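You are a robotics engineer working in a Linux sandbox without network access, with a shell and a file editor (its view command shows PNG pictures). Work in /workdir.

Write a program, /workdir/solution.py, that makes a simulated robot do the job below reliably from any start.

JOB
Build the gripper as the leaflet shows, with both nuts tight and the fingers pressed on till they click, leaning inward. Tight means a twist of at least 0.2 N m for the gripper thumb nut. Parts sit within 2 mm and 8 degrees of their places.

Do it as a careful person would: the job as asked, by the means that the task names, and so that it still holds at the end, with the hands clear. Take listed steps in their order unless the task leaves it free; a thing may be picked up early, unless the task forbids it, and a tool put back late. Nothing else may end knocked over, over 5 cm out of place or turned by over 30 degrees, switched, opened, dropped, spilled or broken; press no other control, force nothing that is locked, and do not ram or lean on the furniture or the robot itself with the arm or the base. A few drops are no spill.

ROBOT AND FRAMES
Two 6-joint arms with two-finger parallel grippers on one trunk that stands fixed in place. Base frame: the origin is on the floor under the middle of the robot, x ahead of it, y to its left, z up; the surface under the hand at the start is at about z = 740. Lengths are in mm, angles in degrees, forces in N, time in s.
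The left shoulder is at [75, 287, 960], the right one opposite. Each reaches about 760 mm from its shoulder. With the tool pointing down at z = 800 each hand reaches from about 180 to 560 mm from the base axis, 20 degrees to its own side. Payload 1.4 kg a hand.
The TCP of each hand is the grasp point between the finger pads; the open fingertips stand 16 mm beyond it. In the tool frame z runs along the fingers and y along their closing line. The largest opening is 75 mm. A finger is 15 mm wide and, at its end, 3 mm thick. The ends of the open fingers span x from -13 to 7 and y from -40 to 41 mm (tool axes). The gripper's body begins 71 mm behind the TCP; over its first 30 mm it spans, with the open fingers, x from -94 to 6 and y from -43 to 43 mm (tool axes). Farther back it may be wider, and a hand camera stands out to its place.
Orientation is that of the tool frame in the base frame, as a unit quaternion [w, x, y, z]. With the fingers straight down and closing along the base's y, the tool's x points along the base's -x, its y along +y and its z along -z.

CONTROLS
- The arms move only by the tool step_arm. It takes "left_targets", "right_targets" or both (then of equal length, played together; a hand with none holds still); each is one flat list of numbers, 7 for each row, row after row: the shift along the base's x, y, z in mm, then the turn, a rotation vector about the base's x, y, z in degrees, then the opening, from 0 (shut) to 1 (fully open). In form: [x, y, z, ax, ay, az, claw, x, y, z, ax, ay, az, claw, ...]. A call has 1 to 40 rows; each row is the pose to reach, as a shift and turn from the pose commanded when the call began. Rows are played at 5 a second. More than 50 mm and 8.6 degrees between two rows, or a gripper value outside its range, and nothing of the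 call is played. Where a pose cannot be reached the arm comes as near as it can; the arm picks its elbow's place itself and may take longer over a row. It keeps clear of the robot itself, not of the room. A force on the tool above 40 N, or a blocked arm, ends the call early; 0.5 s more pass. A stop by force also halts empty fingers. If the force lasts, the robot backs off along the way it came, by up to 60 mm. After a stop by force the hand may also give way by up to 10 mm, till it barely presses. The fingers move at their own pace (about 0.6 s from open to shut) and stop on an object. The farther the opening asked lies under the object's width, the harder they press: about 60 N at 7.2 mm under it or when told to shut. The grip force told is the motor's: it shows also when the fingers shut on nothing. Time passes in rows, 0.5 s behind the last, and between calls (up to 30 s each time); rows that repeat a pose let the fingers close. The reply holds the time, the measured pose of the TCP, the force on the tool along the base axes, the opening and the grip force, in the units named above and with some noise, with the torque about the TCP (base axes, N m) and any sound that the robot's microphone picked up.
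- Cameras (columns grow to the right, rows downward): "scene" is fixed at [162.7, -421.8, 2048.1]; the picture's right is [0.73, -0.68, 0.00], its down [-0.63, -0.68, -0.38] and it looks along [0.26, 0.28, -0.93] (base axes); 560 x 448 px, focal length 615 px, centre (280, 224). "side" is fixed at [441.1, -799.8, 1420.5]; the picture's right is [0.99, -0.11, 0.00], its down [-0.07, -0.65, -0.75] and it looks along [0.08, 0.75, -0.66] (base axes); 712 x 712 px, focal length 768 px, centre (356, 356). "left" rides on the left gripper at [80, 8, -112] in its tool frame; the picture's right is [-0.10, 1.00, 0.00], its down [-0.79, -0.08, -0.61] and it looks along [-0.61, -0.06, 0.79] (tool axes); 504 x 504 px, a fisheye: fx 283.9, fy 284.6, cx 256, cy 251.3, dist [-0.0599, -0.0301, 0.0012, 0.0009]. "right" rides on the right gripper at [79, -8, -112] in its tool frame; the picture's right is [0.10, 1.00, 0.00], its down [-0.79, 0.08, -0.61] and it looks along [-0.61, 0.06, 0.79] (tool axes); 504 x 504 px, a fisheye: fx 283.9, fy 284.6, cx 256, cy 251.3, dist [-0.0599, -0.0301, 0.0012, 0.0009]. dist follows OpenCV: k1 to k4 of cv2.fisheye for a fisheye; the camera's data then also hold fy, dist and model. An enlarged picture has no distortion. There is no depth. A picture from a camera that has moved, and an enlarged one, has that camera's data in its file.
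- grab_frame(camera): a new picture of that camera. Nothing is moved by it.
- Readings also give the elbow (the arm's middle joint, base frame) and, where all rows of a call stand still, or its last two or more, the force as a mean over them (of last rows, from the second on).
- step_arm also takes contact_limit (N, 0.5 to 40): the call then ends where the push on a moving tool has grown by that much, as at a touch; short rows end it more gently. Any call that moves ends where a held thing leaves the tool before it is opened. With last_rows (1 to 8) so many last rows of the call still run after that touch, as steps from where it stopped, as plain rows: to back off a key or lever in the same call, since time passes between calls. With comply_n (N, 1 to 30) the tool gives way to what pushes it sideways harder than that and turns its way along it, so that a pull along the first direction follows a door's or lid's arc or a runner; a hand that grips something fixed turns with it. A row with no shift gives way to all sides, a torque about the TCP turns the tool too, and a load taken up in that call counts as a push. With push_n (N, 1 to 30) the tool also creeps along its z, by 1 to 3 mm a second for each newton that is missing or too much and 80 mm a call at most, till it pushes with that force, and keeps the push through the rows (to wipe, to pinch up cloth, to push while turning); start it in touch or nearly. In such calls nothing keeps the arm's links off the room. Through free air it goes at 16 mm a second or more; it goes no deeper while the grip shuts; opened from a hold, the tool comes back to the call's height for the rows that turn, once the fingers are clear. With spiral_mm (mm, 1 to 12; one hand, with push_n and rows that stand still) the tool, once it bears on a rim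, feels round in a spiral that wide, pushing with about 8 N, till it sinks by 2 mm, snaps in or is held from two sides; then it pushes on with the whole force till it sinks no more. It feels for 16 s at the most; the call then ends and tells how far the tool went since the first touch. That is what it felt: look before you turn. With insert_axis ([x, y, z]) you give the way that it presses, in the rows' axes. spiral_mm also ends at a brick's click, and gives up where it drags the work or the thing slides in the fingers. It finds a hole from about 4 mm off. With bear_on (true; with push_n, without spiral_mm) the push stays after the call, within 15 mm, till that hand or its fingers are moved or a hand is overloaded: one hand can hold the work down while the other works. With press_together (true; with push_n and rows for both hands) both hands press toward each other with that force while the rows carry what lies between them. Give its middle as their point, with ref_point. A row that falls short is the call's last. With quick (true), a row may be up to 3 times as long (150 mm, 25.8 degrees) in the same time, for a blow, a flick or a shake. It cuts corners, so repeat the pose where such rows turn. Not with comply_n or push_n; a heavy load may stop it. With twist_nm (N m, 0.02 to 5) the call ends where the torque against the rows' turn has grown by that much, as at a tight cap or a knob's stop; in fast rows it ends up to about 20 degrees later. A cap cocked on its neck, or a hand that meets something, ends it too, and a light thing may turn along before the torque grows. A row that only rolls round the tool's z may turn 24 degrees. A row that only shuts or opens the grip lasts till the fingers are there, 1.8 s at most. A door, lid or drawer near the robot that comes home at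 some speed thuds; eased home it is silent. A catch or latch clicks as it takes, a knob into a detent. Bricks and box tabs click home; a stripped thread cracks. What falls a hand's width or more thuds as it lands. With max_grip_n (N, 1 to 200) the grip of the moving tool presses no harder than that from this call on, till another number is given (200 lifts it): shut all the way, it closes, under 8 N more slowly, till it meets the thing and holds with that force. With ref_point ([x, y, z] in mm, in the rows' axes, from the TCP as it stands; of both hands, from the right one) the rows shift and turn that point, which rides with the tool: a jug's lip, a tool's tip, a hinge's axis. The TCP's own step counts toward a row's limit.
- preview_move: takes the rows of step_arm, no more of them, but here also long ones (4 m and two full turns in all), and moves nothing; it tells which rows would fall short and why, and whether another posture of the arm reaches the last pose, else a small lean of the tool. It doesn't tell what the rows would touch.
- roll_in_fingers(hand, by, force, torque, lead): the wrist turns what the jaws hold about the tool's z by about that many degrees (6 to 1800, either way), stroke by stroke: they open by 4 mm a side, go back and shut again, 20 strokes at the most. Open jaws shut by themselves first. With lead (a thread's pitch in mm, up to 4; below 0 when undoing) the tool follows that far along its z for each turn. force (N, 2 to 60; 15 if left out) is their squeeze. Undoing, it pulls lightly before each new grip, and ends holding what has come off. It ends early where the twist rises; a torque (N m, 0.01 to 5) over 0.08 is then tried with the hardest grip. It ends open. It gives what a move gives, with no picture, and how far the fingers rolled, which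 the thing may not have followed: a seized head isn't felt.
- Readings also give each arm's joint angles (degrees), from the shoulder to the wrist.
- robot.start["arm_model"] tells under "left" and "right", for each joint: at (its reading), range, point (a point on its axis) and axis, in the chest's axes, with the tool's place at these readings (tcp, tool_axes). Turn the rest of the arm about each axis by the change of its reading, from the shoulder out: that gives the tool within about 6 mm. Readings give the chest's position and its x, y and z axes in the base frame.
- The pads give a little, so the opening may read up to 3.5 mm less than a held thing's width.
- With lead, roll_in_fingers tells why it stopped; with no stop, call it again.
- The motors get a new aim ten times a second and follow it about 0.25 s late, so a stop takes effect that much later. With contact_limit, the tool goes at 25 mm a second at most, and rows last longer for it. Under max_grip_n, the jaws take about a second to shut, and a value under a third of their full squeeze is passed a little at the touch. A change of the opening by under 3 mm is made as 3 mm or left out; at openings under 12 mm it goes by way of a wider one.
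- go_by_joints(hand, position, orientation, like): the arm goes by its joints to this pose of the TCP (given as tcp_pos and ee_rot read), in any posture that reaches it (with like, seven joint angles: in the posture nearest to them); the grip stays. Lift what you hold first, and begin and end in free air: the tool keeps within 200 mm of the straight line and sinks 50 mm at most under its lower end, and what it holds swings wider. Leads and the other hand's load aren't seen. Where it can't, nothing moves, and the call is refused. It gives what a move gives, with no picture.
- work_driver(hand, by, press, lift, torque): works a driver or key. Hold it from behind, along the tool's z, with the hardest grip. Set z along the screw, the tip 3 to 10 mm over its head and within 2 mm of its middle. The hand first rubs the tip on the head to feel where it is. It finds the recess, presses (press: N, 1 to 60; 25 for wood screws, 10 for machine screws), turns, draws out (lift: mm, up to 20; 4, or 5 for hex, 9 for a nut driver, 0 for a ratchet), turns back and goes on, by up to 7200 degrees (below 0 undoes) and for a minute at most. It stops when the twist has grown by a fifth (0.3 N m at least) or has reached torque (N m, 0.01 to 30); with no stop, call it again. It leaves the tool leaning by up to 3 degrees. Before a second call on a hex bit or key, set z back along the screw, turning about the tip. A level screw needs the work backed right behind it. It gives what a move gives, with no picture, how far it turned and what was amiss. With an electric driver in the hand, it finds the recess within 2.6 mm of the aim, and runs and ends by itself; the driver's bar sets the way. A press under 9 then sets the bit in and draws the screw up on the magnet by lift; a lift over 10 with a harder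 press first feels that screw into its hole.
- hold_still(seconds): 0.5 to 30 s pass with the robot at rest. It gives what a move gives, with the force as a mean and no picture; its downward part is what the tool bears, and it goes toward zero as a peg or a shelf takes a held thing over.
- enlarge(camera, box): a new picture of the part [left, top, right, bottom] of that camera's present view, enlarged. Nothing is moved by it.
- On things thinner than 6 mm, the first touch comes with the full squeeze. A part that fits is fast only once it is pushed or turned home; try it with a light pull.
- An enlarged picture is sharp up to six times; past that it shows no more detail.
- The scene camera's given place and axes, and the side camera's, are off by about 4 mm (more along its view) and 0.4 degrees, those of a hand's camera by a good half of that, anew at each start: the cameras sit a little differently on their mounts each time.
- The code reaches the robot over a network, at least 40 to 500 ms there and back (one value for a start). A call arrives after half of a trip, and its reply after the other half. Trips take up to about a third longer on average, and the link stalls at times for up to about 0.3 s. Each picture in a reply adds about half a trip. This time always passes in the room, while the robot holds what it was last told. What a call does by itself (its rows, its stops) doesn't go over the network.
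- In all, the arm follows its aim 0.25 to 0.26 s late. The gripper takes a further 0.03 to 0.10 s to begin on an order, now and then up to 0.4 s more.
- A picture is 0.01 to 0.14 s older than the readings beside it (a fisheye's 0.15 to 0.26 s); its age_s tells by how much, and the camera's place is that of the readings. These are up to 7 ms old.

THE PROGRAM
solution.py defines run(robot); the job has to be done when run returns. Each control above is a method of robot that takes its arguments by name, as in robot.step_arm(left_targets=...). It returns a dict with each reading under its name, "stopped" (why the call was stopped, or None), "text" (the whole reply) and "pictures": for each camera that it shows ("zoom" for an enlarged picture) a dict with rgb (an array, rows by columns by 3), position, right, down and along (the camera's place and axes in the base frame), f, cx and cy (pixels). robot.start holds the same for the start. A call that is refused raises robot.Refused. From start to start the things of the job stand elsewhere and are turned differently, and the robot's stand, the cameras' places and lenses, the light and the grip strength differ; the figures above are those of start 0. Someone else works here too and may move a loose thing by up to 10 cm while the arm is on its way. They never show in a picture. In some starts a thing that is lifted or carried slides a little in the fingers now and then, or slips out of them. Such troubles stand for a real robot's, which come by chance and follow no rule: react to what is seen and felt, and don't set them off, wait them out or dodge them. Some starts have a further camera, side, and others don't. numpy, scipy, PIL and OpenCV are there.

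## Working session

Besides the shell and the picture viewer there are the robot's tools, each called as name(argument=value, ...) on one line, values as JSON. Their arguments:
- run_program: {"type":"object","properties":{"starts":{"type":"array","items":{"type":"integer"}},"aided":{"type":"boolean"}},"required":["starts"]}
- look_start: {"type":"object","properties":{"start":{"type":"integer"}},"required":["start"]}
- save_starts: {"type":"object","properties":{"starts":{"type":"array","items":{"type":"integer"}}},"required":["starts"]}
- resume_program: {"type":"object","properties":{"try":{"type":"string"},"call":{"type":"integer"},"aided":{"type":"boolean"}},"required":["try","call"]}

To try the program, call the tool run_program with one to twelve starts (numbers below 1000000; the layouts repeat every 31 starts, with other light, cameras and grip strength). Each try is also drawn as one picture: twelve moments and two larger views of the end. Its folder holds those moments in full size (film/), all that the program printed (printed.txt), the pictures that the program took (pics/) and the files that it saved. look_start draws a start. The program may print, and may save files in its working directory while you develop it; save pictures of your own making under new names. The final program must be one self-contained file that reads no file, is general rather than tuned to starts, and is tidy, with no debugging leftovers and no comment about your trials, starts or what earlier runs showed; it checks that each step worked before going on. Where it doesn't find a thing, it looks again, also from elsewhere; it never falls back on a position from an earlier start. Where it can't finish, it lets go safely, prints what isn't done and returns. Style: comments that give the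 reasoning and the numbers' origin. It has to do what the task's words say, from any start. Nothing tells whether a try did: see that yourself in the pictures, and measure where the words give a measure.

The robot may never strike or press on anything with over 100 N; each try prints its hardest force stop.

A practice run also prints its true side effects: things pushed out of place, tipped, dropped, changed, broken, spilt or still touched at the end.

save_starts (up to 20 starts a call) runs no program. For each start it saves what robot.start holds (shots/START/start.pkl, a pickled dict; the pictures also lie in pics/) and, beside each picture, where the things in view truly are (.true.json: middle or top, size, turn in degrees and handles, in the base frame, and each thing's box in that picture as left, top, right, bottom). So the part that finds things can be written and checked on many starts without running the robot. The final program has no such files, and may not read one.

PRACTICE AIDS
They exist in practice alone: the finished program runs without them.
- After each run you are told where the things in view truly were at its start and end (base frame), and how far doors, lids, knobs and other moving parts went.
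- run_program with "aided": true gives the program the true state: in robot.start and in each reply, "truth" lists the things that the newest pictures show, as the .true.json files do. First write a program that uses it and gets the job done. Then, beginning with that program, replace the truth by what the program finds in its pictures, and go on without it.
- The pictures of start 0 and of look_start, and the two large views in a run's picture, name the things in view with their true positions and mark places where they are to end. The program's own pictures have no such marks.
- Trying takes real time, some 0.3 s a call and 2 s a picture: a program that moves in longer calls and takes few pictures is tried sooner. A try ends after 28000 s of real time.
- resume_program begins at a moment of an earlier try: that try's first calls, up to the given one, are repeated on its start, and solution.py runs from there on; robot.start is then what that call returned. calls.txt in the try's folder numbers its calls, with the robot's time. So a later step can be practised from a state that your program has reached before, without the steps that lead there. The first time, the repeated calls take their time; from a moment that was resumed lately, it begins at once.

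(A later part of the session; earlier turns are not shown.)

```bash
cd /workdir; cat src/k_skill.py
```

```text
from j_plan import *
# ---------------------------------------------------------------------------------------------
# Skills: look, pick up, put down, fit in
# ---------------------------------------------------------------------------------------------
LEAST_QUALITY = 0.42      # a part that is there gets 0.46 or more, bare ground under 0.3
HARDEST_GRIP = 200
SLIDING = ("slider", "finger", "tip")
# Where a part is tried, one place after another: mm along the tool's x and y, and degrees about
# the upright. The camera looks down along x, so that is what it judges worst.
FEELING = [(0, 0, 0), (0, 0, 0), (1.5, 0, 0.5), (-1.5, 0, -0.5), (0, 1.2, -0.5), (0, -1.2, 0.5),
           (3, 0, 0), (-3, 0, 0)]


def in_axes(place, matrix):
    """A 6 x 6 matrix that is given in the axes of that pose, in the room's axes."""
    axes = carried(pose(turn=place[:3, :3]))
    return axes @ matrix @ axes.T


def corners_of(thing, grow=0.0):
    shape = thing.shape
    return apply(thing.pose, shape.middle + (shape.half + grow) * list(product((-1, 1), repeat=3)))


def doubt_between(scene, arm, thing):
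    """One sigma in mm of where the thing is, as the hand's camera sees it."""
    rates = scene.relation(arm.camera, thing)[1][:3]
    return float(np.sqrt(np.linalg.eigvalsh(rates @ scene.belief.cov @ rates.T)[-1]))


def park(scene, arm):
    """Out to its own side, clear of the other arm's work and of the scene camera's view."""
    if norm(gap(arm.pose, arm.parked)[:3]) > 40:
        travel(scene, arm, arm.parked)


def spot(scene, arm, thing, stray=None, least=0.3):
    """Measures a thing that lies loose."""
    margin = min(3 * doubt_between(scene, arm, thing), 40) + (6 if stray is None else 16)
    picture = arm.zoom(corners_of(thing, margin))
    if not scene.measure(arm.camera, [picture], thing, scene.children(thing), stray, least):
        thing.distrust()
        raise NotSeen(f"the {thing.name} isn't where it was")


def check_grip(scene, arm, thing, picture=None):
    """Measures how the thing lies in the jaws. It can only have slid along the pads."""
    slide = thing.in_own_axes(in_axes(arm.pose, doubts(3, 0.05, 3, 0.3, 6, 0.3)), arm.pose[:3, 3])
    picture = picture or arm.zoom(corners_of(thing, 8))
    if not scene.measure(arm.camera, [picture], thing, stray=slide):
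        raise NotSeen(f"the {thing.name} isn't seen in the jaws")


def grip(scene, transfer):
    arm, thing = transfer.arm, transfer.thing
    park(scene, arm.other)

    def tool():
        return thing.pose @ transfer.alike @ transfer.grasp

    opening = best_opening(tool(), transfer.width, scene.obstacles(thing))[0]
    out = way_out(tool())
    beside = corners_of(thing)[:, 2].max() - lowest(tool(), opening)[0]
    travel(scene, arm, within_reach(arm, shifted(tool(), out * (beside + 22))), opening)
    spot(scene, arm, thing, thing.sliding(6, 8), LEAST_QUALITY)
    # A pitch of the tool lowers one jaw, the more so the wider they are apart.
    margin, give = (opening - transfer.width) / 2, min(3, 70 / transfer.width)
    for height in (beside + 5, 6)[:1 + (beside > 12)]:
        arm.approach(tool(), height, margin / 4, out, give)
        spot(scene, arm, thing)
    arm.approach(tool(), 3, 0.7, out, give)
    if arm.lower(tool(), 11, way=out, give=give):
        is_short = arm.miss(tool(), out)[0] > 1.5
        arm.ease()
        if is_short:
            thing.distrust()
            raise Trouble(f"the jaws didn't get down beside the {thing.name}")
    arm.settle()
    arm.shut(thing.kind.force)
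    if not -4.5 < arm.width - transfer.width < 2:
        thing.distrust()
        raise Trouble(f"the jaws shut to {arm.width:.1f} mm on the {thing.name}")
    # The pads square the thing up and centre it; of a lean they may take out any share.
    held = thing.pose @ transfer.alike
    tool_now = arm.pose
    pinch, axis = apply(held, transfer.pinch), held[:3, :3] @ transfer.axis
    axis = axis * np.sign(axis @ tool_now[:3, 1])
    squaring = np.degrees(np.cross(axis, tool_now[:3, 1])) @ tool_now[:3, :3]
    lean = abs(squaring[0])
    held = turned(held, tool_now[:3, :3] @ (squaring * [0.5, 0, 1]), pinch)
    held = shifted(held, tool_now[:3, 1] * ((tool_now[:3, 3] - pinch) @ tool_now[:3, 1]))
    to_thing = carried(pose(pinch - held[:3, 3], tool_now[:3, :3]))
    thing.hand_over(arm, held, to_thing @ np.diag([1, 0, 1, 0.3, 1, 0]) @ np.linalg.inv(to_thing),
                    to_thing @ doubts(0.25, 0.15, 0.25, 0.4 + lean / 2, 1.0, 0.4) @ to_thing.T)
    arm.held_width, arm.load, arm.point = arm.width, thing.kind.mass, thing.local[:3, 3]


def lift(scene, arm, thing):
    """Straight up till it is free, also of the body's studs."""
    for _ in range(4):
        rise(arm, 30)
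        check_grip(scene, arm, thing)
        if thing is scene.body or clearance([(thing.shape, thing.pose)], [(scene.body.shape, scene.body.pose)]) > 4:
            break


def rise(arm, by):
    start = arm.pose
    out = way_out(start)
    # A rising tool is drawn some 3 mm toward the shoulder, so the first steps are steered.
    for height in (4, 10, 18):
        if height < by:
            tool = shifted(start, out * height)
            arm.nudge(tool, arm.miss(tool, out)[0], out, give=1)
    arm.glide(within_reach(arm, shifted(start, out * by)))


def let_go(arm, opening, height):
    arm.open(opening)
    rise(arm, height)


def release(scene, arm, thing, parent, place, kept, doubt):
    """Lets go of the thing, which comes to rest at that place, and rises clear of it."""
    opening = best_opening(arm.pose, arm.held_width + 1, scene.obstacles(thing))[0]
    beside = corners_of(thing)[:, 2].max() - lowest(arm.pose, opening)[0]
    thing.hand_over(parent, place, kept, doubt)
    let_go(arm, opening, beside + 20)


def resting(thing, place, floor):
    """The pose in which a thing that is let go at this place comes to lie."""
    kind = thing.kind
    ups = np.vstack([(rest @ kind.alike)[:, 2, :3] for rest in kind.rests])
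    up = place[:3, :3] @ ups[(ups @ place[2, :3]).argmax()]
    corners = apply(place, thing.shape.corners)
    foot = corners[corners[:, 2] < corners[:, 2].min() + 0.5].mean(0)
    place = turned(place, unit(np.cross(up, Z)) * angle_between(up, Z), foot)
    return shifted(place, Z * (floor - apply(place, thing.shape.corners)[:, 2].min()))


def set_down(scene, arm, thing, place):
    """On the mat."""
    def tool():
        held = place @ inv(thing.local)
        under = min(apply(place, thing.shape.corners)[:, 2].min(), lowest(held, arm.width + 8)[0] - 1)
        return shifted(held, Z * (MAT_Z - under))

    travel(scene, arm, shifted(tool(), Z * 25), pace=0.8)
    check_grip(scene, arm, thing)
    arm.approach(tool(), 6, 1.5)
    if not arm.lower(shifted(tool(), 1.5 * Z), 9, play=1):
        arm.lower(shifted(tool(), -6 * Z), 4.5, play=1)
    arm.ease()
    lies = resting(thing, thing.pose, MAT_Z)
    release(scene, arm, thing, None, lies, np.diag([1, 1, 0, 0, 0, 1]), doubts(1, 1, 0.05, 0.05, 0.05, 2))
    spot(scene, arm, thing, thing.sliding(5, 10), LEAST_QUALITY)


def put_aside(scene, arm, thing):
    """On a free spot of the mat, by feel alone: it may not lie in the jaws as it is thought to."""
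    lift_by = top_of_body(scene) + 15 - corners_of(thing)[:, 2].min()
    if thing is not scene.body and norm((thing.pose - scene.body.pose)[:2, 3]) < 170 and lift_by > 0:
        rise(arm, lift_by)
    here = arm.pose
    under = here[2, 3] - min(apply(thing.pose, thing.shape.corners)[:, 2].min(), lowest(here, arm.width + 8)[0])
    tools = np.array([level(*spot, MAT_Z + under, yaw) @ pose(turn=here[:3, :3])
                      for spot in free_spots(scene, thing) for yaw in range(-180, 180, 20)])
    costs = (arm.strain(tools) + 100 * grazes(scene, thing, tools)
             + [norm(gap(here, tool) * [1, 1, 0, 2, 2, 2]) / 100 for tool in tools])
    tool = tools[costs.argmin()]
    travel(scene, arm, shifted(tool, Z * 35), pace=0.8)
    arm.lower(shifted(tool, -5 * Z), 8, 3, 1.5)
    arm.ease()


def top_of_body(scene):
    return max(corners_of(t)[:, 2].max() for t in (scene.body, *scene.children(scene.body)))


def survey_body(scene, arm):
    """Measures all that is built so far, and then each part that can run along the guide."""
    body = scene.body
    parts = scene.children(body)
    picture = arm.zoom(np.vstack([corners_of(t, 10) for t in (body, *parts)]))
    if not scene.measure(arm.camera, [picture], body, parts, body.sliding(5, 5), loose=0.05):
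        body.lose()
        raise NotSeen("the body isn't where it was")
    for part in parts:
        if part.name in SLIDING:
            scene.measure(arm.camera, [picture], part, stray=along_guide(scene, part, 2), loose=0.05)


def along_guide(scene, part, mm):
    way = np.r_[scene.body.pose[:3, 0] @ part.pose[:3, :3], 0, 0, 0]
    return mm ** 2 * np.outer(way, way)


def sight(scene, arm, thing, seat, mouth):
    """Measures the held thing and its mate in one picture. mouth is where they meet."""
    body, mate = scene.body, seat.mate
    points = np.vstack([corners_of(thing, 4), mouth + 26 * np.array(list(product((-1, 1), repeat=3)))])
    picture = arm.zoom(points)
    check_grip(scene, arm, thing, picture)
    scene.measure(arm.camera, [picture], body, scene.children(body), loose=0.1 * (mate is not body))
    if mate is not body:
        mate.blur(along_guide(scene, mate, 0.3 * (mate.name in SLIDING)))
        scene.measure(arm.camera, [picture], mate)


def line_up(scene, arm, thing, seat):
    """Brings the held thing just over its mate."""
    def tool(height):
        return shifted(seat.pose @ inv(thing.local), Z * height)

    # From beside the seat the held thing hides little, and two lines of sight give the height.
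    entry, aside = seat.entry, unit(tool(0)[:3, 1] * [1, 1, 0])
    aside = min((aside, -aside), key=lambda way: arm.strain(shifted(tool(entry + 30), 55 * way)))
    over = max(top_of_body(scene) - seat.pose[2, 3], entry) + 18
    travel(scene, arm, within_reach(arm, shifted(tool(over), 55 * aside)), pace=0.8)
    survey_body(scene, arm)
    check_grip(scene, arm, thing)
    arm.glide(tool(over))
    for height, within in ((16, 1.5), (7, 0.8)):
        arm.approach(tool(entry - 2), height, within)
        sight(scene, arm, thing, seat, seat.pose[:3, 3] + Z * entry)
    arm.approach(tool(entry - 2), 4.5, 0.6)


def height_after_touch(scene, arm, thing, seat):
    """Looks how far the held thing is over its seat. A touch may have shifted it and the body."""
    thing.blur(thing.in_own_axes(in_axes(arm.pose, doubts(0.4, 0.05, 0.8, 0.3, 1.5, 0.3)), arm.pose[:3, 3]))
    scene.body.blur(scene.body.sliding(0.3, 0.3))
    sight(scene, arm, thing, seat, thing.pose[:3, 3])
    note("touched", thing.name, gap(seat.pose, thing.pose))
    return seat.miss(thing)[2]


def slip_in(scene, arm, thing, seat):
    """Lowers the lined-up thing with a light push till it is deep enough. Where it catches, it is
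    slid to where the opening is seen, and then to places round that. The push stays."""
    for number, (x, y, yaw) in enumerate(FEELING):
        tool = turned(seat.pose, Z * yaw, seat.pose[:3, 3]) @ inv(thing.local)
        tool = shifted(tool, (tool[:3, :2] @ [x, y]) * [1, 1, 0] + Z * (seat.entry - 3.5))
        if number:
            arm.slide(tool)
        if not arm.lower(tool, 6.5):
            # From here on the mate guides it.
            inside = shifted(arm.pose, -Z * seat.miss(thing)[2])
            if not arm.lower(shifted(inside, 2 * Z), 10, 3.5, 0.5, give=0):
                arm.lower(shifted(inside, -4 * Z), 5, play=0.5, give=0)
        height = height_after_touch(scene, arm, thing, seat)
        # A loose fit that jams in the jaws near its end drops home once it is let go.
        may_drop = number > 0 and not seat.push and seat.guides(thing) and height < min(10, seat.entry - 6)
        if height < seat.enough or may_drop:
            return True
        arm.ease(keep=2)
    return False


def fit_in(scene, arm, thing, seat):
    """Tells the lead of the joints' aim at which the hand bears on nothing."""
    for _ in range(3):
        if not seat.guides(thing):
            line_up(scene, arm, thing, seat)
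        free = arm.lead
        if slip_in(scene, arm, thing, seat):
            return free
        arm.relax(free)
        rise(arm, seat.entry + 20 - seat.miss(thing)[2])
    raise Trouble(f"the {thing.name} doesn't go in")


def press_home(arm, most, has_clicked):
    """Pushes harder and harder, keeping the tool upright, till it clicks or most N are reached."""
    start = arm.pose
    arm.shut(HARDEST_GRIP)
    for _ in range(25):
        was_home = has_clicked()
        arm.nudge(start, 4)
        note("press", arm.force[2], gap(start, arm.pose), arm.width)
        if was_home or arm.force[2] > most:
            break


def note(*words):
    pass
```

```bash
cd /workdir; cat src/m_job.py
```

```text
from l_find import *
# ---------------------------------------------------------------------------------------------
# The job
# ---------------------------------------------------------------------------------------------
BENCH = (320.0, 0.0)      # here both hands reach all of the gripper with their tools upright
SLIDER_X = 26.0           # where the leaflet shows the sliders' posts
THREAD, PITCH = 7.4, 1.25      # a nut rests this far over the cover till its thread takes
FREE_TURN = 360 * THREAD / PITCH - 30
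# The leaflet's steps in their order: the part, how many, what it goes on, its place in the frame of
# that, how far over this place the two first meet, and the most N that it is pressed on with.
STEPS = [("servo", 1, "body", (-10, 0, 16), 24, 0),
         ("spacer", 2, "body", (STUD_X, 0, 40), 48.3, 0),
         ("frame", 1, "body", (0, 0, 52), 36.3, 0),
         ("pinion", 1, "servo", (10, 0, 42), 10.5, 0),
         ("slider", 2, "frame", (0, 0, 6), 10.5, 0),
         ("cover", 1, "body", (0, 0, 68.6), 20.2, 0),
         ("nut", 2, "body", (STUD_X, 0, 74.6 + THREAD), 13.7 - THREAD, 0),
         ("finger", 2, "slider", (0, 0, 18), 12.8, 32),
         ("tip", 2, "finger", (-8, 0, 36), 21, 22)]


class Seat:
    """The place of one part. side tells the body's two ends apart; part is what has been put there."""

    def __init__(self, scene, side, name, mate, offset, entry, push):
        self.scene, self.side, self.name, self.mate_name = scene, side, name, mate
        self.offset, self.entry, self.push = np.array(offset, float), entry, push
        # From this height a part drops home by itself, or is guided well enough to be pressed on.
        self.enough = entry - 4 if push else min(4.5, entry - 3)
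        self.alike, self.part, self.arm, self.has_clicked, self.turned = np.eye(4), None, None, False, 0.0

    def built(self, name, side=1):
        return (self.scene.seats.get((name, side)) or self.scene.seats[name, 1]).part

    @property
    def mate(self):
        return self.scene.body if self.mate_name == "body" else self.built(self.mate_name, self.side)

    @property
    def plain(self):
        body, mate = self.scene.body.pose, self.mate.pose
        if self.mate_name == "body":
            return body @ pose(self.offset * [self.side, 1, 1])
        if self.name == "pinion":
            # Square to the frame, its teeth take the sliders just where they belong.
            return pose(apply(mate, self.offset), self.built("frame").pose[:3, :3])
        if self.name == "slider":
            guide = mate @ level(*self.offset, 180 * (mate[:3, 0] @ body[:3, 0] * self.side < 0))
            gear = inv(guide) @ self.built("pinion").pose
            # The first one's teeth go between the pinion's, whose pitch circle has a radius of 12;
            # the second has to mirror the first.
            out = (SLIDER_X - 12 * np.radians(wrap(yaw_of(gear), 22.5)) if self.side > 0
                   else gear[0, 3] - (inv(guide) @ self.built("slider").pose)[0, 3])
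            return guide @ level(gear[0, 3] + out, 0, 0)
        return mate @ pose(self.offset)

    @property
    def pose(self):
        return self.plain @ self.alike

    @property
    def alikes(self):
        return [alike for alike in KINDS[self.name].alike if alike[2, 2] > 0]

    def miss(self, thing):
        return thing.pose[:3, 3] - self.plain[:3, 3]

    def guides(self, thing):
        """Whether the thing is far enough in to go nowhere else."""
        return norm(self.miss(thing)[:2]) < 2 and self.miss(thing)[2] < self.entry - 3.5


def orient(scene, arm):
    """At first the hand may be 30 mm from where it is read. A wide view of all things ties it to them."""
    tray = scene.trays[arm.side < 0]
    park(scene, arm.other)
    for x, z in ((400, 960), (470, 890)):
        turn = rot(Z * 20 * arm.side * (z < 900)) @ rot(Y * 170)
        travel(scene, arm, within_reach(arm, pose((x, 0.8 * tray.pose[1, 3], z), turn)), MOST_OPENING)
        if not arm.is_calibrated:
            scene.calibrate_mount(arm)
        if not scene.measure(arm.camera, [arm.shoot()], tray, scene.things, loose=1.0, least=0.2):
            raise NotSeen("the trays aren't seen from the hand")
    if not arm.is_calibrated:
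        raise NotSeen(f"the {arm.hand} jaws aren't seen")


def get_ready(scene):
    first = scene.onlookers[0]
    places = guess_trays(first, first.shoot())
    middle = np.mean([place[1, 3] for place in places])
    # A wall stands 600 mm to the left of the trays' middle, and a forearm needs 150 mm.
    scene.fixtures = KEEP_OUT + [(WALL, level(0, middle + 585, MAT_Z))]
    for arm in scene.arms:
        arm.set_park(np.clip(arm.side * middle + 450 - abs(arm.chain.shoulder[1]), 40, 175))
    survey(scene)
    for arm in scene.arms:
        if not arm.is_calibrated:
            scene.calibrate_mount(arm)
        orient(scene, arm)


def bring(scene, name, goals, rise):
    """Gets a loose part into a hand that can take it to one of the goals. Tells the last transfer."""
    things = [thing for thing in scene.children(None) if thing.name == name]
    if not things:
        raise NotSeen(f"no {name} is seen")
    # One that has come to lie on the body has to go first.
    things = [thing for thing in things if corners_of(thing)[:, 2].min() > MAT_Z + 20] or things
    for _ in range(5):
        transfers = [plan(scene, thing, goals, rise) for thing in things]
        transfer = min(filter(None, transfers), key=lambda transfer: transfer.cost, default=None)
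        if transfer is None:
            for thing in things:
                thing.lose()
            raise Trouble(f"neither hand can take the {name}")
        thing, things = transfer.thing, [transfer.thing]
        note("PLAN", thing.name, transfer.arm.hand, "cost", transfer.cost, "width", transfer.width, "goal", transfer.goal, "tilt", tilt_of(thing.pose @ transfer.alike @ transfer.grasp), tilt_of(transfer.place @ transfer.grasp))
        grip(scene, transfer)
        lift(scene, transfer.arm, thing)
        if transfer.goal is not None:
            return transfer
        set_down(scene, transfer.arm, thing, transfer.place)
    raise Trouble(f"the {name} doesn't come to lie as planned")


def fetch_body(scene):
    """Sets it on the bench, if it isn't there and can still be gripped from above."""
    body = scene.body
    is_there = norm(body.pose[:2, 3] - BENCH) < 45 and abs(wrap(yaw_of(body.pose) - 90, 180)) < 50
    goals = [level(*BENCH, MAT_Z, yaw) for yaw in (90, -90)]
    if body.is_lost or not is_there and (not scene.children(body) or plan(scene, body, goals, 10)):
        transfer = bring(scene, "body", goals, 10)
        set_down(scene, transfer.arm, body, transfer.place)


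def take(scene, seat):
    transfer = bring(scene, seat.name, [seat.plain @ alike for alike in seat.alikes], seat.entry)
    seat.arm, seat.alike, seat.has_clicked = transfer.arm, seat.alikes[transfer.goal], False
    mark(scene, "held " + seat.name)
    return transfer.thing


def take_again(scene, seat):
    """Grips the part where it has stuck."""
    thing = seat.part
    transfer = plan(scene, thing, [seat.plain @ alike for alike in seat.alikes], 0)
    if transfer is None:
        raise Trouble(f"neither hand can take the {seat.name}")
    grip(scene, transfer)
    seat.part, seat.arm = None, transfer.arm
    check_grip(scene, seat.arm, thing)
    seat.alike = min(seat.alikes, key=lambda alike: norm(gap(seat.plain @ alike, thing.pose)[3:]))
    return thing


def put_in(scene, seat, thing):
    arm = seat.arm
    arm.heard.clear()

    def has_clicked():
        seat.has_clicked |= any("snap" in line or "click" in line for line in arm.heard)
        return seat.has_clicked

    free = fit_in(scene, arm, thing, seat)
    if seat.push:
        press_home(arm, seat.push, has_clicked)
        has_clicked()
    arm.relax(free)
    seat.part = thing
    release(scene, arm, thing, scene.body, seat.pose, np.zeros((6, 6)), doubts(0.3, 0.3, 0.2, 0.3, 0.3, 0.5))


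def look_at_seat(scene, seat, unlike=None):
    """Measures the part in its seat; with unlike, from another side than that tool pose does."""
    arm, thing = seat.arm, seat.part
    if unlike is not None or norm((arm.pose - seat.pose)[:2, 3]) > 50:
        park(scene, arm.other)
        tool = viewpoint(arm, seat.pose[:3, 3], top_of_body(scene) + JAW_END + 22, unlike)
        travel(scene, arm, arm.pose if tool is None else tool, MOST_OPENING)
    survey_body(scene, arm)
    stray = doubts(0.3, 0.3, max(4, seat.entry / 3), 1.5, 1.5, 1.5) + along_guide(scene, thing, 2 * (seat.name in SLIDING))
    picture = arm.zoom(corners_of(thing, 22))
    return scene.measure(arm.camera, [picture], thing, stray=stray, least=LEAST_QUALITY)


def is_seated(scene, seat):
    """The job allows 2 mm. One view can't tell a rise from a shift, so a doubtful one gets a second."""
    thing, is_seen = seat.part, False
    for unlike, most in ((None, 1.0), (seat.arm.pose, 1.5)):
        is_seen |= bool(look_at_seat(scene, seat, unlike))
        miss = seat.miss(thing)
        note("BUILT", thing.name, is_seen, gap(seat.pose, thing.pose), seat.has_clicked)
        # A slider may run with the pinion, but the second must not be a tooth (4.7 mm) off the first.
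        if is_seen and miss[2] < most and norm(miss[:2]) < (4 if seat.name == "slider" and seat.side > 0 else 2.3):
            return True
    if not is_seen:
        seat.part = None
        thing.lose()
        raise NotSeen(f"the {seat.name} isn't seen in its place")
    return False


def build_in(scene, seat):
    if seat.part is None:
        put_in(scene, seat, take(scene, seat))
    for tries_left in (2, 1, 0):
        # A finger that looks home but wasn't heard to click gets one more push.
        if is_seated(scene, seat) and (seat.name != "finger" or seat.has_clicked or tries_left < 2):
            return
        if tries_left:
            thing = take_again(scene, seat)
            if not seat.guides(thing):
                lift(scene, seat.arm, thing)
            put_in(scene, seat, thing)
    raise Trouble(f"the {seat.name} doesn't sit right")


# ----- the nuts

def nut_grip(seat, yaw, height):
    """The upright tool with its jaws' ends that far over a nut's seat."""
    return level(*seat.plain[:3, 3], yaw) @ pose((PAD_X, 0, height + JAW_END), rot(Y * 180))


def stroke_range(seat):
    """The yaws at the two ends of the longest clockwise stroke that the arm can make there."""
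    yaws = np.arange(0, -720, -5.0)
    fine = seat.arm.strain(np.array([nut_grip(seat, yaw, 8) for yaw in yaws])) < 2
    runs = np.split(np.arange(len(yaws)), np.flatnonzero(np.diff(fine)) + 1)
    longest = max(runs, key=lambda run: len(run) * fine[run[0]])
    if not fine[longest[0]] or len(longest) < 12:
        raise Trouble("the hand can't turn the nut there")
    return yaws[longest[0]], max(yaws[longest[-1]], yaws[longest[0]] - 240)


def turn_nut(seat, by, pace=1.0, **options):
    """Clockwise about the stud. Tells if the twist stopped it."""
    arm = seat.arm
    start, count = arm.pose, int(np.ceil(by / (0.9 * ROW_DEGREES * pace)))
    try:
        arm.follow([shifted(turned(start, -Z * angle, seat.plain[:3, 3]), -Z * PITCH * angle / 360)
                    for angle in np.linspace(0, by, count + 1)[1:]], pace=pace, **options)
    except Stopped:
        return True
    finally:
        seat.turned += wrap(yaw_of(start) - yaw_of(arm.pose) - 130) + 130
    return False


def start_nut(scene, seat):
    """Sets a nut on its stud and gives it the first turn while the push lasts."""
    nut = take(scene, seat)
    first, last = stroke_range(seat)
    seat.alike = min(seat.alikes, key=lambda alike: norm(gap(seat.plain @ alike @ inv(nut.local),
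                                                             nut_grip(seat, first - 8, 0))[3:]))
    free = fit_in(scene, seat.arm, nut, seat)
    seat.turned = 0.0
    turn_nut(seat, first - last - 16)
    seat.arm.relax(free)
    seat.part = nut
    nut.hand_over(scene.body, shifted(seat.plain, -0.5 * Z), np.zeros((6, 6)), doubts(0.1, 0.1, 1, 0.3, 0.3, 0.01))


def regrip_nut(scene, seat, first):
    """Opens, swings back to the yaw first, and shuts on the nut again."""
    arm, nut, body = seat.arm, seat.part, scene.body
    over = seat.miss(nut)[2] + 16
    if norm((arm.pose - nut.pose)[:2, 3]) > 15:
        park(scene, arm.other)
        travel(scene, arm, nut_grip(seat, first, over + 15), 40)
        survey_body(scene, arm)
    else:
        arm.open(40)
        arm.glide(shifted(arm.pose, Z * 12))
        back = (first + 30 - (yaw_of(arm.pose) - 180)) % 360 - 30
        yaws = np.linspace(first - back, first, int(abs(back) / (1.8 * ROW_DEGREES)) + 2)[1:]
        arm.follow([nut_grip(seat, yaw, over) for yaw in yaws], pace=2)
    nut.blur(doubts(0.01, 0.01, 0.5, 0.01, 0.01, 0.01))
    body.blur(body.sliding(1, 1))
    picture = arm.zoom(corners_of(nut, 25))
    rest = [thing for thing in scene.children(body) if thing is not nut]
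    if not scene.measure(arm.camera, [picture], body, rest, body.sliding(3, 3), loose=0.1):
        raise NotSeen("the body isn't seen under the nut")
    if not scene.measure(arm.camera, [picture], nut, stray=doubts(0.01, 0.01, 2, 0.01, 0.01, 0.01)):
        seat.part = None
        nut.lose()
        raise NotSeen("the nut isn't seen on its stud")
    arm.approach(nut_grip(seat, first, seat.miss(nut)[2] + 5), 0, 1.5)
    arm.shut(HARDEST_GRIP)
    note("NUT", seat.miss(nut), "body", body.pose[:2, 3], yaw_of(body.pose), arm.width)
    if not 20 < arm.width < 28:
        raise Trouble("the jaws missed the nut")


def tighten(seat):
    """Turns in short steps. The wrist's friction reads as 0.1 N m, so the 0.2 N m that are asked
    for are safely passed at 0.36; from about 0.5 on the whole gripper turns on the mat."""
    twists = []
    while len(twists) < 16 and not (len(twists) > 2 and np.mean(twists[-3:]) > 0.43):
        turn_nut(seat, 3)
        twists.append(seat.arm.twist)
        note("more", seat.turned, seat.arm.twist, seat.arm.force)
    return np.convolve(twists, np.ones(3) / 3, "valid").max() > 0.36


def screw_on(scene, seat):
    if seat.part is None:
        start_nut(scene, seat)
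    arm, is_snug = seat.arm, False
    first, last = stroke_range(seat)
    for _ in range(int(12 * 360 / (first - last))):      # twice the six turns that it takes
        mark(scene, "stroke")
        regrip_nut(scene, seat, first)
        if is_snug:
            free = arm.lead
            is_tight = tighten(seat)
            arm.relax(free)
            if is_tight:
                break
            is_snug = False
        else:
            # A stop comes 0.25 s late, so the end of the thread is neared slowly.
            fast = np.clip(FREE_TURN - seat.turned, 0, first - last)
            is_snug = any(turn_nut(seat, by, pace, twist_nm=0.25)
                          for by, pace in ((fast, 2), (first - last - fast, 0.45)) if by > 5)
            # A stop before the last turn comes from the arm's own friction.
            is_snug &= seat.turned > 5 * 360 or seat.miss(seat.part)[2] < 2.5 - THREAD
            is_snug |= seat.turned > 7 * 360
            note("stroke", is_snug, seat.turned, arm.twist, arm.force)
    else:
        raise Trouble("the nut doesn't get tight")
    let_go(arm, 40, 35)
    look_at_seat(scene, seat)
    note("NUT END", seat.miss(seat.part), seat.turned, "body", scene.body.pose[:2, 3], yaw_of(scene.body.pose))
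    if seat.turned < 5 * 360 and seat.miss(seat.part)[2] > 1.5 - THREAD:
        raise Trouble("the nut is tight before it is down")


# ----- the last look

def centre_fingers(scene, seat):
    """Pressing on may have run the sliders along their guide. The jaws serve as a gauge: they shut
    on the two tips from outside, or open between them, to the width that these should have."""
    arm, body = seat.arm, scene.body
    tips = [seat.built("tip", side) for side in (1, -1)]
    tip_x = SLIDER_X + seat.offset[0]

    def tool(flip, height):
        return body.pose @ level(0, 0, tips[0].local[2, 3] + 26 + height, flip) @ pose(
            (PAD_X, 0, JAW_END), rot(Y * 180))

    flip = min((90, -90), key=lambda flip: arm.strain(tool(flip, 25)))
    for tries_left in (2, 1, 0):
        park(scene, arm.other)
        travel(scene, arm, tool(flip, 25), MOST_OPENING)
        survey_body(scene, arm)
        picture = arm.zoom(np.vstack([corners_of(tip, 15) for tip in tips]))
        for tip in tips:
            tip.blur(along_guide(scene, tip, 1))
            scene.measure(arm.camera, [picture], tip)
        off = np.mean([abs(tip.local[0, 3]) for tip in tips]) - tip_x
        note("CENTRE", off, [tip.local[:3, 3] for tip in tips])
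        if abs(off) < (0.8 if tries_left else 1.5):
            return
        if tries_left:
            # A tip is 13.6 mm thick, and a jaw 3.4 mm where it meets one.
            gauge = 2 * tip_x + 13.6 if off > 0 else 2 * tip_x - 13.6 - 2 * 3.4
            clear = gauge + 2 * off + 6 * np.sign(off)
            arm.open(clear)
            arm.approach(tool(flip, -7), 11, 0.6)
            arm.approach(tool(flip, -7), 0, 0.4)
            arm.open(gauge)
            let_go(arm, gauge + 6 * np.sign(off), 30)
            for part in scene.children(body):
                if part.name in SLIDING:
                    part.nominal = shifted(part.nominal, -X * off * np.sign(part.local[0, 3]))
    raise Trouble("the sliders don't sit at their places")


# ----- when something goes wrong

def clear_hand(scene, arm):
    """Puts down what the hand still holds, opens it and takes it up."""
    for thing in scene.children(arm):
        for _ in range(3):
            try:
                arm.play([arm.aim], rest=3)
                put_aside(scene, arm, thing)
                break
            except Slipped:
                break
            except Trouble as trouble:
                print(f"  ({trouble})")
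        arm.open(arm.held_width + 12 if arm.held_width else arm.opening)
        seats = [seat for seat in scene.seats.values() if seat.name == thing.name and seat.arm is arm
                 and seat.part is None and norm(seat.miss(thing)[:2]) < 3]
        if seats:
            # Right over its seat, it may well have dropped into it.
            seats[0].part = thing
            thing.hand_over(scene.body, seats[0].pose, np.zeros((6, 6)), doubts(0.3, 0.3, 0.2, 0.3, 0.3, 0.5))
        else:
            thing.lose()
    if norm(gap(arm.pose, arm.parked)[:3]) > 40:
        let_go(arm, max(arm.opening, arm.width + 12), max(885 - lowest(arm.pose, arm.width)[0], 10))
        if scene.lost and not scene.trays[0].is_lost:
            arm.open(MOST_OPENING)
            search_from_hand(scene, arm)


def insist(scene, step, *arguments):
    """Does a step. After trouble it clears the hands, looks at all things anew and begins again."""
    troubles = (Trouble, scene.robot.Refused)
    for tries_left in range(5, -1, -1):
        try:
            return step(scene, *arguments)
        except troubles as trouble:
            print(trouble)
            note("TROUBLE", trouble)
            mark(scene, "trouble")
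        for remedy in (*(partial(clear_hand, arm=arm) for arm in scene.arms), survey):
            try:
                remedy(scene)
            except troubles as trouble:
                print(f"  ({trouble})")
                note("TROUBLE2", trouble)
    raise Trouble("it failed six times")


def mount(scene, seat):
    search_with_hands(scene)
    fetch_body(scene)
    (screw_on if seat.name == "nut" else build_in)(scene, seat)


def park_both(scene):
    for arm in scene.arms:
        park(scene, arm)


def agenda(scene):
    for name, count, *how in STEPS:
        for side in (1, -1)[:count]:
            scene.seats.setdefault((name, side), Seat(scene, side, name, *how))
    return ([("finding the parts", get_ready)]
            + [(f"{name} {1 + (side < 0)}", mount, seat) for (name, side), seat in scene.seats.items()]
            + [("centring the sliders", centre_fingers, scene.seats["tip", -1]), ("parking the hands", park_both)])


def work(scene, first=0):
    steps = agenda(scene)
    for number, (label, *step) in list(enumerate(steps))[first:]:
        mark(scene, "step %d %s" % (number, label))
        try:
            insist(scene, *step)
        except Trouble:
            print("Not done:", ", ".join(label for label, *_ in steps[number:-1]))
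            return
    print("The gripper is built.")


def mark(scene, label):
    pass
```

```bash
cd /workdir; cat src/i_scene.py src/j_plan.py
```

```text
from h_grasp import *
# ---------------------------------------------------------------------------------------------
# The things on the table, and how they are measured with a camera
# ---------------------------------------------------------------------------------------------
KIT = {"body": 1, "servo": 1, "spacer": 2, "frame": 1, "pinion": 1, "slider": 2, "cover": 1, "nut": 2,
       "finger": 2, "tip": 2}
TRAY_FLOOR = 4.0
RIM = Shape([box(-120, 120, -125, 125, 0, 12)], [box(-116, 116, -121, 121, -1, 13)], pitch=4)
# In the right tray the cover lies on two rails, 8 mm over the floor.
RAILS_Y, RAILS_HIGH = 72.0, 8.0
RAILS = Shape([box(x - 3, x + 3, RAILS_Y - 27, RAILS_Y + 27, 4, 4 + RAILS_HIGH) for x in (-50, 50)], pitch=4)
# Room kept free round the leaflet, which leans back 30 degrees behind the trays, and the robot's stand.
KEEP_OUT = [(Shape([Solid([[x, y, z] for x, z in ((688, 740), (900, 740), (900, 1105))
                           for y in (-600, 600)])], pitch=60), np.eye(4)),
            (Shape([box(-100, STAND_X, -600, 600, 700, STAND_Z)], pitch=60), np.eye(4))]
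WALL = Shape([box(0, 900, 0, 50, 0, 600)], pitch=60)


class NotSeen(Trouble):
    pass


class Thing(Frame):
    """A part or a tray. Its parent is None (it lies loose), an arm, or the body it is built into."""

    def __init__(self, belief, name):
        super().__init__(belief, None, np.eye(4), np.eye(6))
        self.name, self.shape, self.kind = name, SHAPES[name], KINDS.get(name)
        self.is_lost = True
        # Blur and shading shift its outline by some 0.2 mm, alike in picture after picture. So it
        # looks nearer or farther than it is by a share, which is an unknown too.
        self.swell_doubt = doubts(0.2 / self.shape.half.mean())
        self.swell = belief.add(self.swell_doubt)

    def hand_over(self, *arguments):
        super().hand_over(*arguments)
        self.belief.fade(self.swell, 0.6, (1 - 0.6 ** 2) * self.swell_doubt)

    def sliding(self, mm, degrees):
        """The doubt of a thing that lies flat: it may be shifted and turned, but not tipped."""
        is_spinning = self.kind and self.kind.is_round and self.name != "pinion"
        axes = carried(pose(turn=self.pose[:3, :3].T))
        doubt = axes @ doubts(mm, mm, 0.05, 0.05, 0.05, degrees) @ axes.T
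        return doubt * np.outer(*[[1, 1, 1, 1, 1, 0.001 if is_spinning else 1]] * 2) + 1e-6 * np.eye(6)

    def lay(self, place, mm, degrees):
        self.put(None, place, np.eye(6))
        self.put(None, place, self.sliding(mm, degrees))
        self.is_lost = False

    def lose(self):
        self.put(None, self.pose, np.eye(6))
        self.is_lost = True

    def distrust(self):
        """A loose thing is to be looked for anew; one that is built in can't have gone far."""
        if self.parent is None:
            self.lose()


class Scene:
    def __init__(self, robot):
        self.robot, self.belief = robot, Belief()
        self.arms = [Arm(robot, hand, self.belief) for hand in ("left", "right")]
        self.arms[0].other, self.arms[1].other = self.arms[::-1]
        self.onlookers = [Onlooker(robot, name, self.belief)
                          for name in ("scene", "side") if name in robot.start["pictures"]]
        self.trays, self.fixtures = [Thing(self.belief, "tray") for _ in range(2)], list(KEEP_OUT)
        self.kit = [Thing(self.belief, name) for name, count in KIT.items() for _ in range(count)]
        self.body, self.seats = self.kit[0], {}

    @property
    def things(self):
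        """The parts whose places are known."""
        return [thing for thing in self.kit if not thing.is_lost]

    @property
    def lost(self):
        return [thing for thing in self.kit if thing.is_lost]

    def children(self, parent):
        return [thing for thing in self.things if thing.parent is parent]

    def shapes_of(self, thing, place):
        """A thing and what is built into it as a list of (shape, pose), were it at that place."""
        return [(thing.shape, place)] + [(t.shape, place @ t.local) for t in self.children(thing)]

    def floor(self, point, name=None):
        """The height of what a loose thing lies on there."""
        if name == "cover" and norm(apply(inv(self.trays[1].pose), point)[:2] - [0, RAILS_Y]) < 30:
            return MAT_Z + TRAY_FLOOR + RAILS_HIGH
        for tray in self.trays:
            if np.all(np.abs(apply(inv(tray.pose), point)[:2]) < tray.shape.half[:2]):
                return MAT_Z + TRAY_FLOOR
        return MAT_Z

    def obstacles(self, *but):
        things = [thing for thing in self.kit if not thing.is_lost or thing is self.body]
        return ([(thing.shape, thing.pose) for thing in things if thing not in but]
                + [(RIM, tray.pose) for tray in self.trays] + [(RAILS, self.trays[1].pose)] + self.fixtures)

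    def relation(self, camera, thing):
        """The pose in which the thing's middle seems to lie in the camera's frame, and its rates."""
        at = thing.pose @ pose(thing.shape.middle)
        where, rates = inv(camera.pose) @ at, thing.rates(at) - camera.rates(at)
        rates[:3, thing.swell] = (where[:3, 3] @ where[:3, :3])[:, None]
        return shifted(where, where[:3, 3] * self.belief.mean[thing.swell]), rates

    def measure(self, camera, pictures, thing, company=(), stray=None, least=0.3, loose=0.0):
        """Fits a thing, with others that keep their places to it within loose mm, and learns from
        that. stray is the doubt of a jump that it may have made. Returns the fit, or None."""
        where, rates = self.relation(camera, thing)
        to_middle = inv(thing.pose @ pose(thing.shape.middle))
        parts = [(t.shape, to_middle @ t.pose) for t in (thing, *company)]
        screens = [(t.shape, t.pose) for t in self.things if t is not thing and t not in company]
        arm = camera.parent
        if arm:
            # Squeezed pads give, so the jaws then stand wider apart than they read.
            screens += hand_shapes(arm.pose, arm.width + 3 * bool(arm.held_width))[:-1]
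        screens = [(shape, where @ to_middle @ place) for shape, place in screens]
        # The shapes are true to about 0.12 mm, which a small thing turns into much doubt about its
        # distance and its angles.
        error = 0.12 + loose
        size = max(norm(apply(place, shape.middle)) + shape.radius for shape, place in parts)
        view = unit(inv(where)[:3, 3])
        noise = block_diag(error ** 2 * (np.eye(3) + np.outer(view, view) * (norm(where[:3, 3]) / size / 2) ** 2),
                           np.degrees(error / size) ** 2 * np.eye(3))
        doubt = rates @ self.belief.cov @ rates.T + noise
        fit = locate(pictures, where, parts, screens, doubt, np.zeros(3))
        jumped = False
        if stray is not None:
            wider = doubt + rates[:, thing.span] @ stray @ rates[:, thing.span].T
            other = locate(pictures, where, parts, screens, wider, np.zeros(3))
            jumped = other.quality > fit.quality + 0.03 + 3 / max(other.count, 1)
            fit = other if jumped else fit
        if fit.quality < least or fit.count < 12:
            return None
        if jumped:
            thing.blur(stray)
        self.belief.learn(lambda: self.relation(camera, thing), noise, fit)
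        return fit

    def calibrate_mount(self, arm):
        """Finds how the hand's camera sits, from the ends of the open jaws in its pictures."""
        ends = Frame(self.belief, arm, pose(JAW_POINT), 1e-9 * np.eye(6))
        ends.shape, ends.swell = Shape([box(-1, 1, -1, 1, -1, 1)]), self.belief.add(doubts(0.001))
        jaws = [(shape, pose(Y * side * arm.width / 2 - JAW_POINT)) for side, shape in JAW_OUTLINES.items()]
        pictures = [arm.zoom(apply(arm.pose, [[0, side * arm.width / 2, z] for z in (0, 20)])) for side in (-1, 1)]
        where, rates = self.relation(arm.camera, ends)
        noise = doubts(0.1, 0.1, 0.15, 0.3, 0.3, 0.3)
        doubt = rates @ self.belief.cov @ rates.T + noise
        # One jaw alone tells little of the distance, so the search begins at several.
        fits = [locate(pictures, shifted(where, mm * unit(where[:3, 3])), jaws, [], doubt, np.zeros(3))
                for mm in (-8, -4, 0, 4, 8)]
        fit = max(fits, key=lambda fit: fit.quality)
        note("MOUNT", arm.hand, [round(f.quality, 2) for f in fits], gap(np.eye(4), inv(where) @ fit.where))
        arm.is_calibrated = fit.quality > 0.62
        if arm.is_calibrated:
            self.belief.learn(lambda: self.relation(arm.camera, ends), noise, fit)


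def note(*words):
    pass
from i_scene import *
# ---------------------------------------------------------------------------------------------
# Planning: which hand takes a part how, and where it is put down on the way if it has to be
# regripped, turned over or passed to the other hand
# ---------------------------------------------------------------------------------------------
TRANSFER_COST = 12.0      # in the units of Arm.strain
SPOTS = [(x, side * y) for side in (1, -1) for x, y in ((340, 190), (310, 280), (345, 350))] \
    + [(450, 0)]
HAND_CORNERS = np.vstack([apply(place, shape.corners) for shape, place in hand_shapes(np.eye(4), 0)])
ON_JAW = np.arange(len(HAND_CORNERS)) < len(HAND_CORNERS) - len(PALM.corners) - len(CAMERA_ARM.corners)
HAND_BULK = np.array([*product((-94, -43, 8), (-50, 0, 50), (-62, -105)), *product((-26, 6), (-25, 25), [-20]),
                      *product((-94, -10), (-34, 34), (-150, -200)), *product((45, 104), (-24, 24), (-102, -137))])


def lowest(tools, openings):
    """The height of the hand's lowest corner, and of its lowest corner behind the jaws' ends."""
    up = tools[..., 2, :3]
    heights = up @ HAND_CORNERS.T - np.abs(up[..., 1:2]) * np.asarray(openings)[..., None] / 2 * ON_JAW
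    heights = heights + tools[..., 2, 3:]
    return heights.min(-1), heights[..., HAND_CORNERS[:, 2] < -40].min(-1)


def grazes(scene, thing, tools):
    """A quick test for many tool poses: whether the hand's bulk comes near the boxes round the
    other things, which are entered in a map of heights with cells of 10 mm."""
    heights, origin = np.zeros((100, 160)), np.array([0, -800])
    for other in scene.things:
        if other is not thing and other.parent is not thing:
            corners = apply(other.pose, other.shape.corners)
            (x0, y0), (x1, y1) = (np.clip((p[:2] - origin) // 10, 0, 160).astype(int)
                                  for p in (corners.min(0) - 15, corners.max(0) + 25))
            heights[x0:x1, y0:y1] = np.maximum(heights[x0:x1, y0:y1], corners[:, 2].max() + 15)
    x, y, z = np.moveaxis(tools[..., :3, :3] @ HAND_BULK.T + tools[..., :3, 3:], -2, 0)
    cells = [np.clip((p - first) // 10, 0, count - 1).astype(int)
             for p, first, count in zip((x, y), origin, heights.shape)]
    return (z < heights[cells[0], cells[1]]).any(-1)


def tilt_of(tools):
    return np.degrees(np.arccos(np.clip(-tools[..., 2, 2], -1, 1)))


def way_out(tool):
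    """Up, as nearly as the jaws can go without rubbing on what lies between them."""
    return unit(Z - tool[:3, 1] * tool[2, 1])


def posture_costs(arm, tools, widths, floor, rise, most_tilt=62):
    """What it costs to grip at these tool poses and to rise from there; inf where it can't be done."""
    costs = np.full(tools.shape[:-2], np.inf)
    ends, backs = lowest(tools, np.minimum(widths + 8, MOST_OPENING))
    tilts = tilt_of(tools)
    fine = (ends > floor + 0.9) & (backs > floor + 5) & (tilts < most_tilt + 0.5)
    raised = tools[fine]
    raised[:, 2, 3] += rise
    offsets = arm.offsets
    costs[fine] = (np.maximum(arm.strain(tools[fine], offsets), arm.strain(raised, offsets))
                   + tilts[fine] / 15 + np.maximum(floor + 2.2 - ends[fine], 0)
                   + np.maximum(floor + 12 - backs[fine], 0) / 3)
    return costs


def best_opening(tool, width, obstacles):
    """The opening that leaves the most room to both the part and its neighbours, and that room."""
    margins = [min(margin, (MOST_OPENING - width) / 2) for margin in (8, 5.5, 3.5, 2.5)]
    room, margin = -np.inf, None
    for trial in margins:
        if min(trial, 6) > room:
            left = min(trial, clearance(hand_shapes(tool, width + 2 * trial), obstacles, 6))
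            room, margin = max((room, margin), (left, trial), key=lambda pair: pair[0])
    return width + 2 * margin, room


def crowding(tool, width, obstacles):
    room = best_opening(tool, width, obstacles)[1]
    return np.inf if room < 0.8 else 1.5 * max(4.5 - room, 0) + 4 * max(2 - room, 0)


class Transfer:
    """One pick and place. alike is the turn that makes the thing's pose the one meant here; goal
    is the number of the goal that is reached, or None if the thing is only laid down, at place."""

    def __init__(self, thing, arm, alike, grasp, width, pinch, goal, place, cost):
        self.thing, self.arm, self.alike, self.grasp, self.width = thing, arm, alike, grasp, width
        self.pinch, self.axis = pinch
        self.goal, self.place, self.cost = goal, place, cost


def free_spots(scene, thing):
    room = Shape([cylinder(0, 0, 2 * max(thing.shape.radius, 45) + 20, 0, 60)], pitch=10)
    others = scene.obstacles(thing, *scene.children(thing))
    return [p for p in SPOTS if clearance([(room, level(*p, MAT_Z))], others, 1) > 0]


def waypoints(scene, thing, finishing):
    """For each arm and grasp: the least cost of going on by way of a free spot on the mat, and the
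    pose in which the part is then let go. finishing is the cost of going straight to the goal."""
    kind = thing.kind
    grasps, widths, costs, _, _, beside = kind.grasps
    spots = free_spots(scene, thing)
    # A round part on its side might roll away, so it is only ever stood on an end.
    rests = [rest for rest in kind.rests if not kind.is_round or abs(rest[2, 2]) > 0.9]
    rests = rests[:1] if scene.children(thing) else rests
    places = np.array([level(*spot, MAT_Z, yaw) @ rest
                       for spot in spots for rest in rests for yaw in range(0, 360, 15)])
    tools = places[:, None] @ grasps
    taking = np.array([posture_costs(arm, tools, widths, MAT_Z, 30) for arm in scene.arms])
    # Where the jaws reach under the part, it is let go up to 5 mm over the mat.
    drops = np.clip(MAT_Z + 2.2 - lowest(tools, np.minimum(widths + 8, MOST_OPENING))[0], 0, 5)
    tools[..., 2, 3] += drops
    laying = np.array([posture_costs(arm, tools, widths, MAT_Z, 30) for arm in scene.arms]) + drops
    is_barred = np.isfinite(np.minimum(taking, laying)).any(0)
    is_barred[is_barred] = grazes(scene, thing, tools[is_barred])
    taking[:, is_barred] = laying[:, is_barred] = np.inf
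    # A part that is let go 10 degrees off its rest drops onto it; some can't be turned over otherwise.
    choices = np.c_[np.arange(len(grasps)), beside]
    onward = np.full(finishing.shape, np.inf)
    for _ in range(3):
        rest_of_way = (taking + (costs + np.minimum(finishing, onward))[:, None]).min((0, 2))
        total = laying + rest_of_way[:, None] + TRANSFER_COST
        tipped = total.min(1)[:, choices] + [0, 8, 8]
        onward = tipped.min(2)
    used = choices[np.arange(len(grasps)), tipped.argmin(2)]
    where = np.take_along_axis(total.argmin(1), used, 1)
    return onward, tools[where, used] @ np.linalg.inv(grasps)


def plan(scene, thing, goals, rise):
    """The first transfer of the cheapest way to one of the goals, which are entered from rise mm
    above. None if there is no way."""
    kind, arms = thing.kind, scene.arms
    grasps, widths, costs, pinches, firm, _ = kind.grasps
    picks, puts = (thing.pose @ kind.alike)[:, None] @ grasps, np.array(goals)[:, None] @ grasps
    floor = scene.floor(apply(thing.pose, thing.shape.middle))
    picking = np.array([posture_costs(arm, picks, widths, floor, 25) for arm in arms]) + costs
    putting = np.array([posture_costs(arm, puts, widths, MAT_Z, rise + 15, kind.tilt) for arm in arms])
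    putting += np.where(firm, tilt_of(puts) / 8, np.inf)
    known = {}

    def checked(costs_of_arms, tools, which, grasp):
        """Adds the cost of nearness to other things, which takes time, and so only when asked."""
        key = (id(tools), which, grasp)
        if key in known:
            return True
        others = scene.obstacles(thing, *(scene.children(thing) if tools is puts else []))
        known[key] = crowding(tools[which, grasp], widths[grasp], others)
        costs_of_arms[:, which, grasp] += known[key]
        return False

    def cheapest(onward):
        while True:
            total = picking.min(1) + np.minimum(putting.min(1), onward)
            arm, grasp = np.unravel_index(total.argmin(), total.shape)
            if not np.isfinite(total[arm, grasp]):
                return None
            source, goal = picking[arm, :, grasp].argmin(), putting[arm, :, grasp].argmin()
            if putting[arm, goal, grasp] > onward[arm, grasp]:
                goal = None
            if checked(picking, picks, source, grasp) and (goal is None or checked(putting, puts, goal, grasp)):
                return total[arm, grasp], arm, source, grasp, goal

    best, places = cheapest(np.full((2, len(grasps)), np.inf)), None
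    if best is None or best[0] > TRANSFER_COST + 4:
        for arm, goal, grasp in np.argwhere(putting < putting.min() + 8)[:400]:
            checked(putting, puts, goal, grasp)
        onward, places = waypoints(scene, thing, putting.min(1))
        best = cheapest(onward)
    if best is None:
        return None
    cost, arm, source, grasp, goal = best
    return Transfer(thing, arms[arm], kind.alike[source], grasps[grasp], widths[grasp], pinches[grasp], goal,
                    places[arm, grasp] if goal is None else goals[goal], cost)


def within_reach(arm, tool):
    """The pose, drawn toward the shoulder as far as the elbow needs."""
    for _ in range(30):
        if arm.chain.inverse(tool)[1] - max(arm.offsets[2], 0) > 17:
            break
        tool = shifted(tool, 5 * unit((arm.chain.shoulder - tool[:3, 3]) * [1, 1, 0]))
    return tool


def travel(scene, arm, tool, opening=None, pace=1.0):
    """From free air to free air: up no higher than needed, so that a part that slips falls gently,
    over by the joints, and down."""
    held = scene.children(arm)
    load = [part for thing in held for part in scene.shapes_of(thing, thing.local)]
    obstacles = scene.obstacles(*held, *(part for thing in held for part in scene.children(thing)))
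    tops = [apply(place, shape.corners)[:, 2].max() for shape, place in obstacles]
    width = max(arm.width, opening or 0)

    def room(at, enough):
        shapes = hand_shapes(at, width) + [(shape, at @ place) for shape, place in load]
        low = min(apply(place, shape.corners)[:, 2].min() for shape, place in shapes)
        near = [obstacle for obstacle, top in zip(obstacles, tops) if top > low - enough]
        return min(low - MAT_Z - TRAY_FLOOR, clearance(shapes, near, enough))

    if arm.is_adrift:
        arm.renew_aim()
    start, least, best = arm.pose, 12.0, None
    lower, upper = sorted((start[2, 3], tool[2, 3]))
    for height in (lower, *(upper + 20 * np.arange(10))):
        ends = [within_reach(arm, shifted(p, Z * max(height - p[2, 3], 0))) for p in (start, tool)]
        first, last = (arm.joints_for(p) for p in ends)
        count = int(max(norm(gap(*ends)[:3]) / 12, np.abs(last - first).max() / 5)) + 2
        # At speed the tool strays some 8 mm from its path; near the ends it is slow and may have
        # less room.
        lack = 0.0
        for share in sorted(np.linspace(0, 1, count + 1)[1:-1], key=lambda s: abs(s - 0.5)):
            need = min(16, 7 + 3 * count * min(share, 1 - share))
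            lack = max(lack, need - room(arm.links(first + (last - first) * share)[-1], need))
            if lack > least:
                break
        else:
            least, best = max(lack - 1, 0), (first, last, count)
        if lack == 0:
            break
    first, last, count = best or (first, last, count)
    goal = arm.joints_for(tool)
    easing = [first + (last - first) * s for s in (0.5 / count, 1 - 0.5 / count)]
    # A heavy load hangs some 25 mm under the aim, so the aim keeps its lead.
    lead = (arm.aim - arm.q) * (arm.load > 0)
    arm.play(lead + [first, first, *easing, last, last, (last + goal) / 2, goal], opening, pace, rest=1)
```

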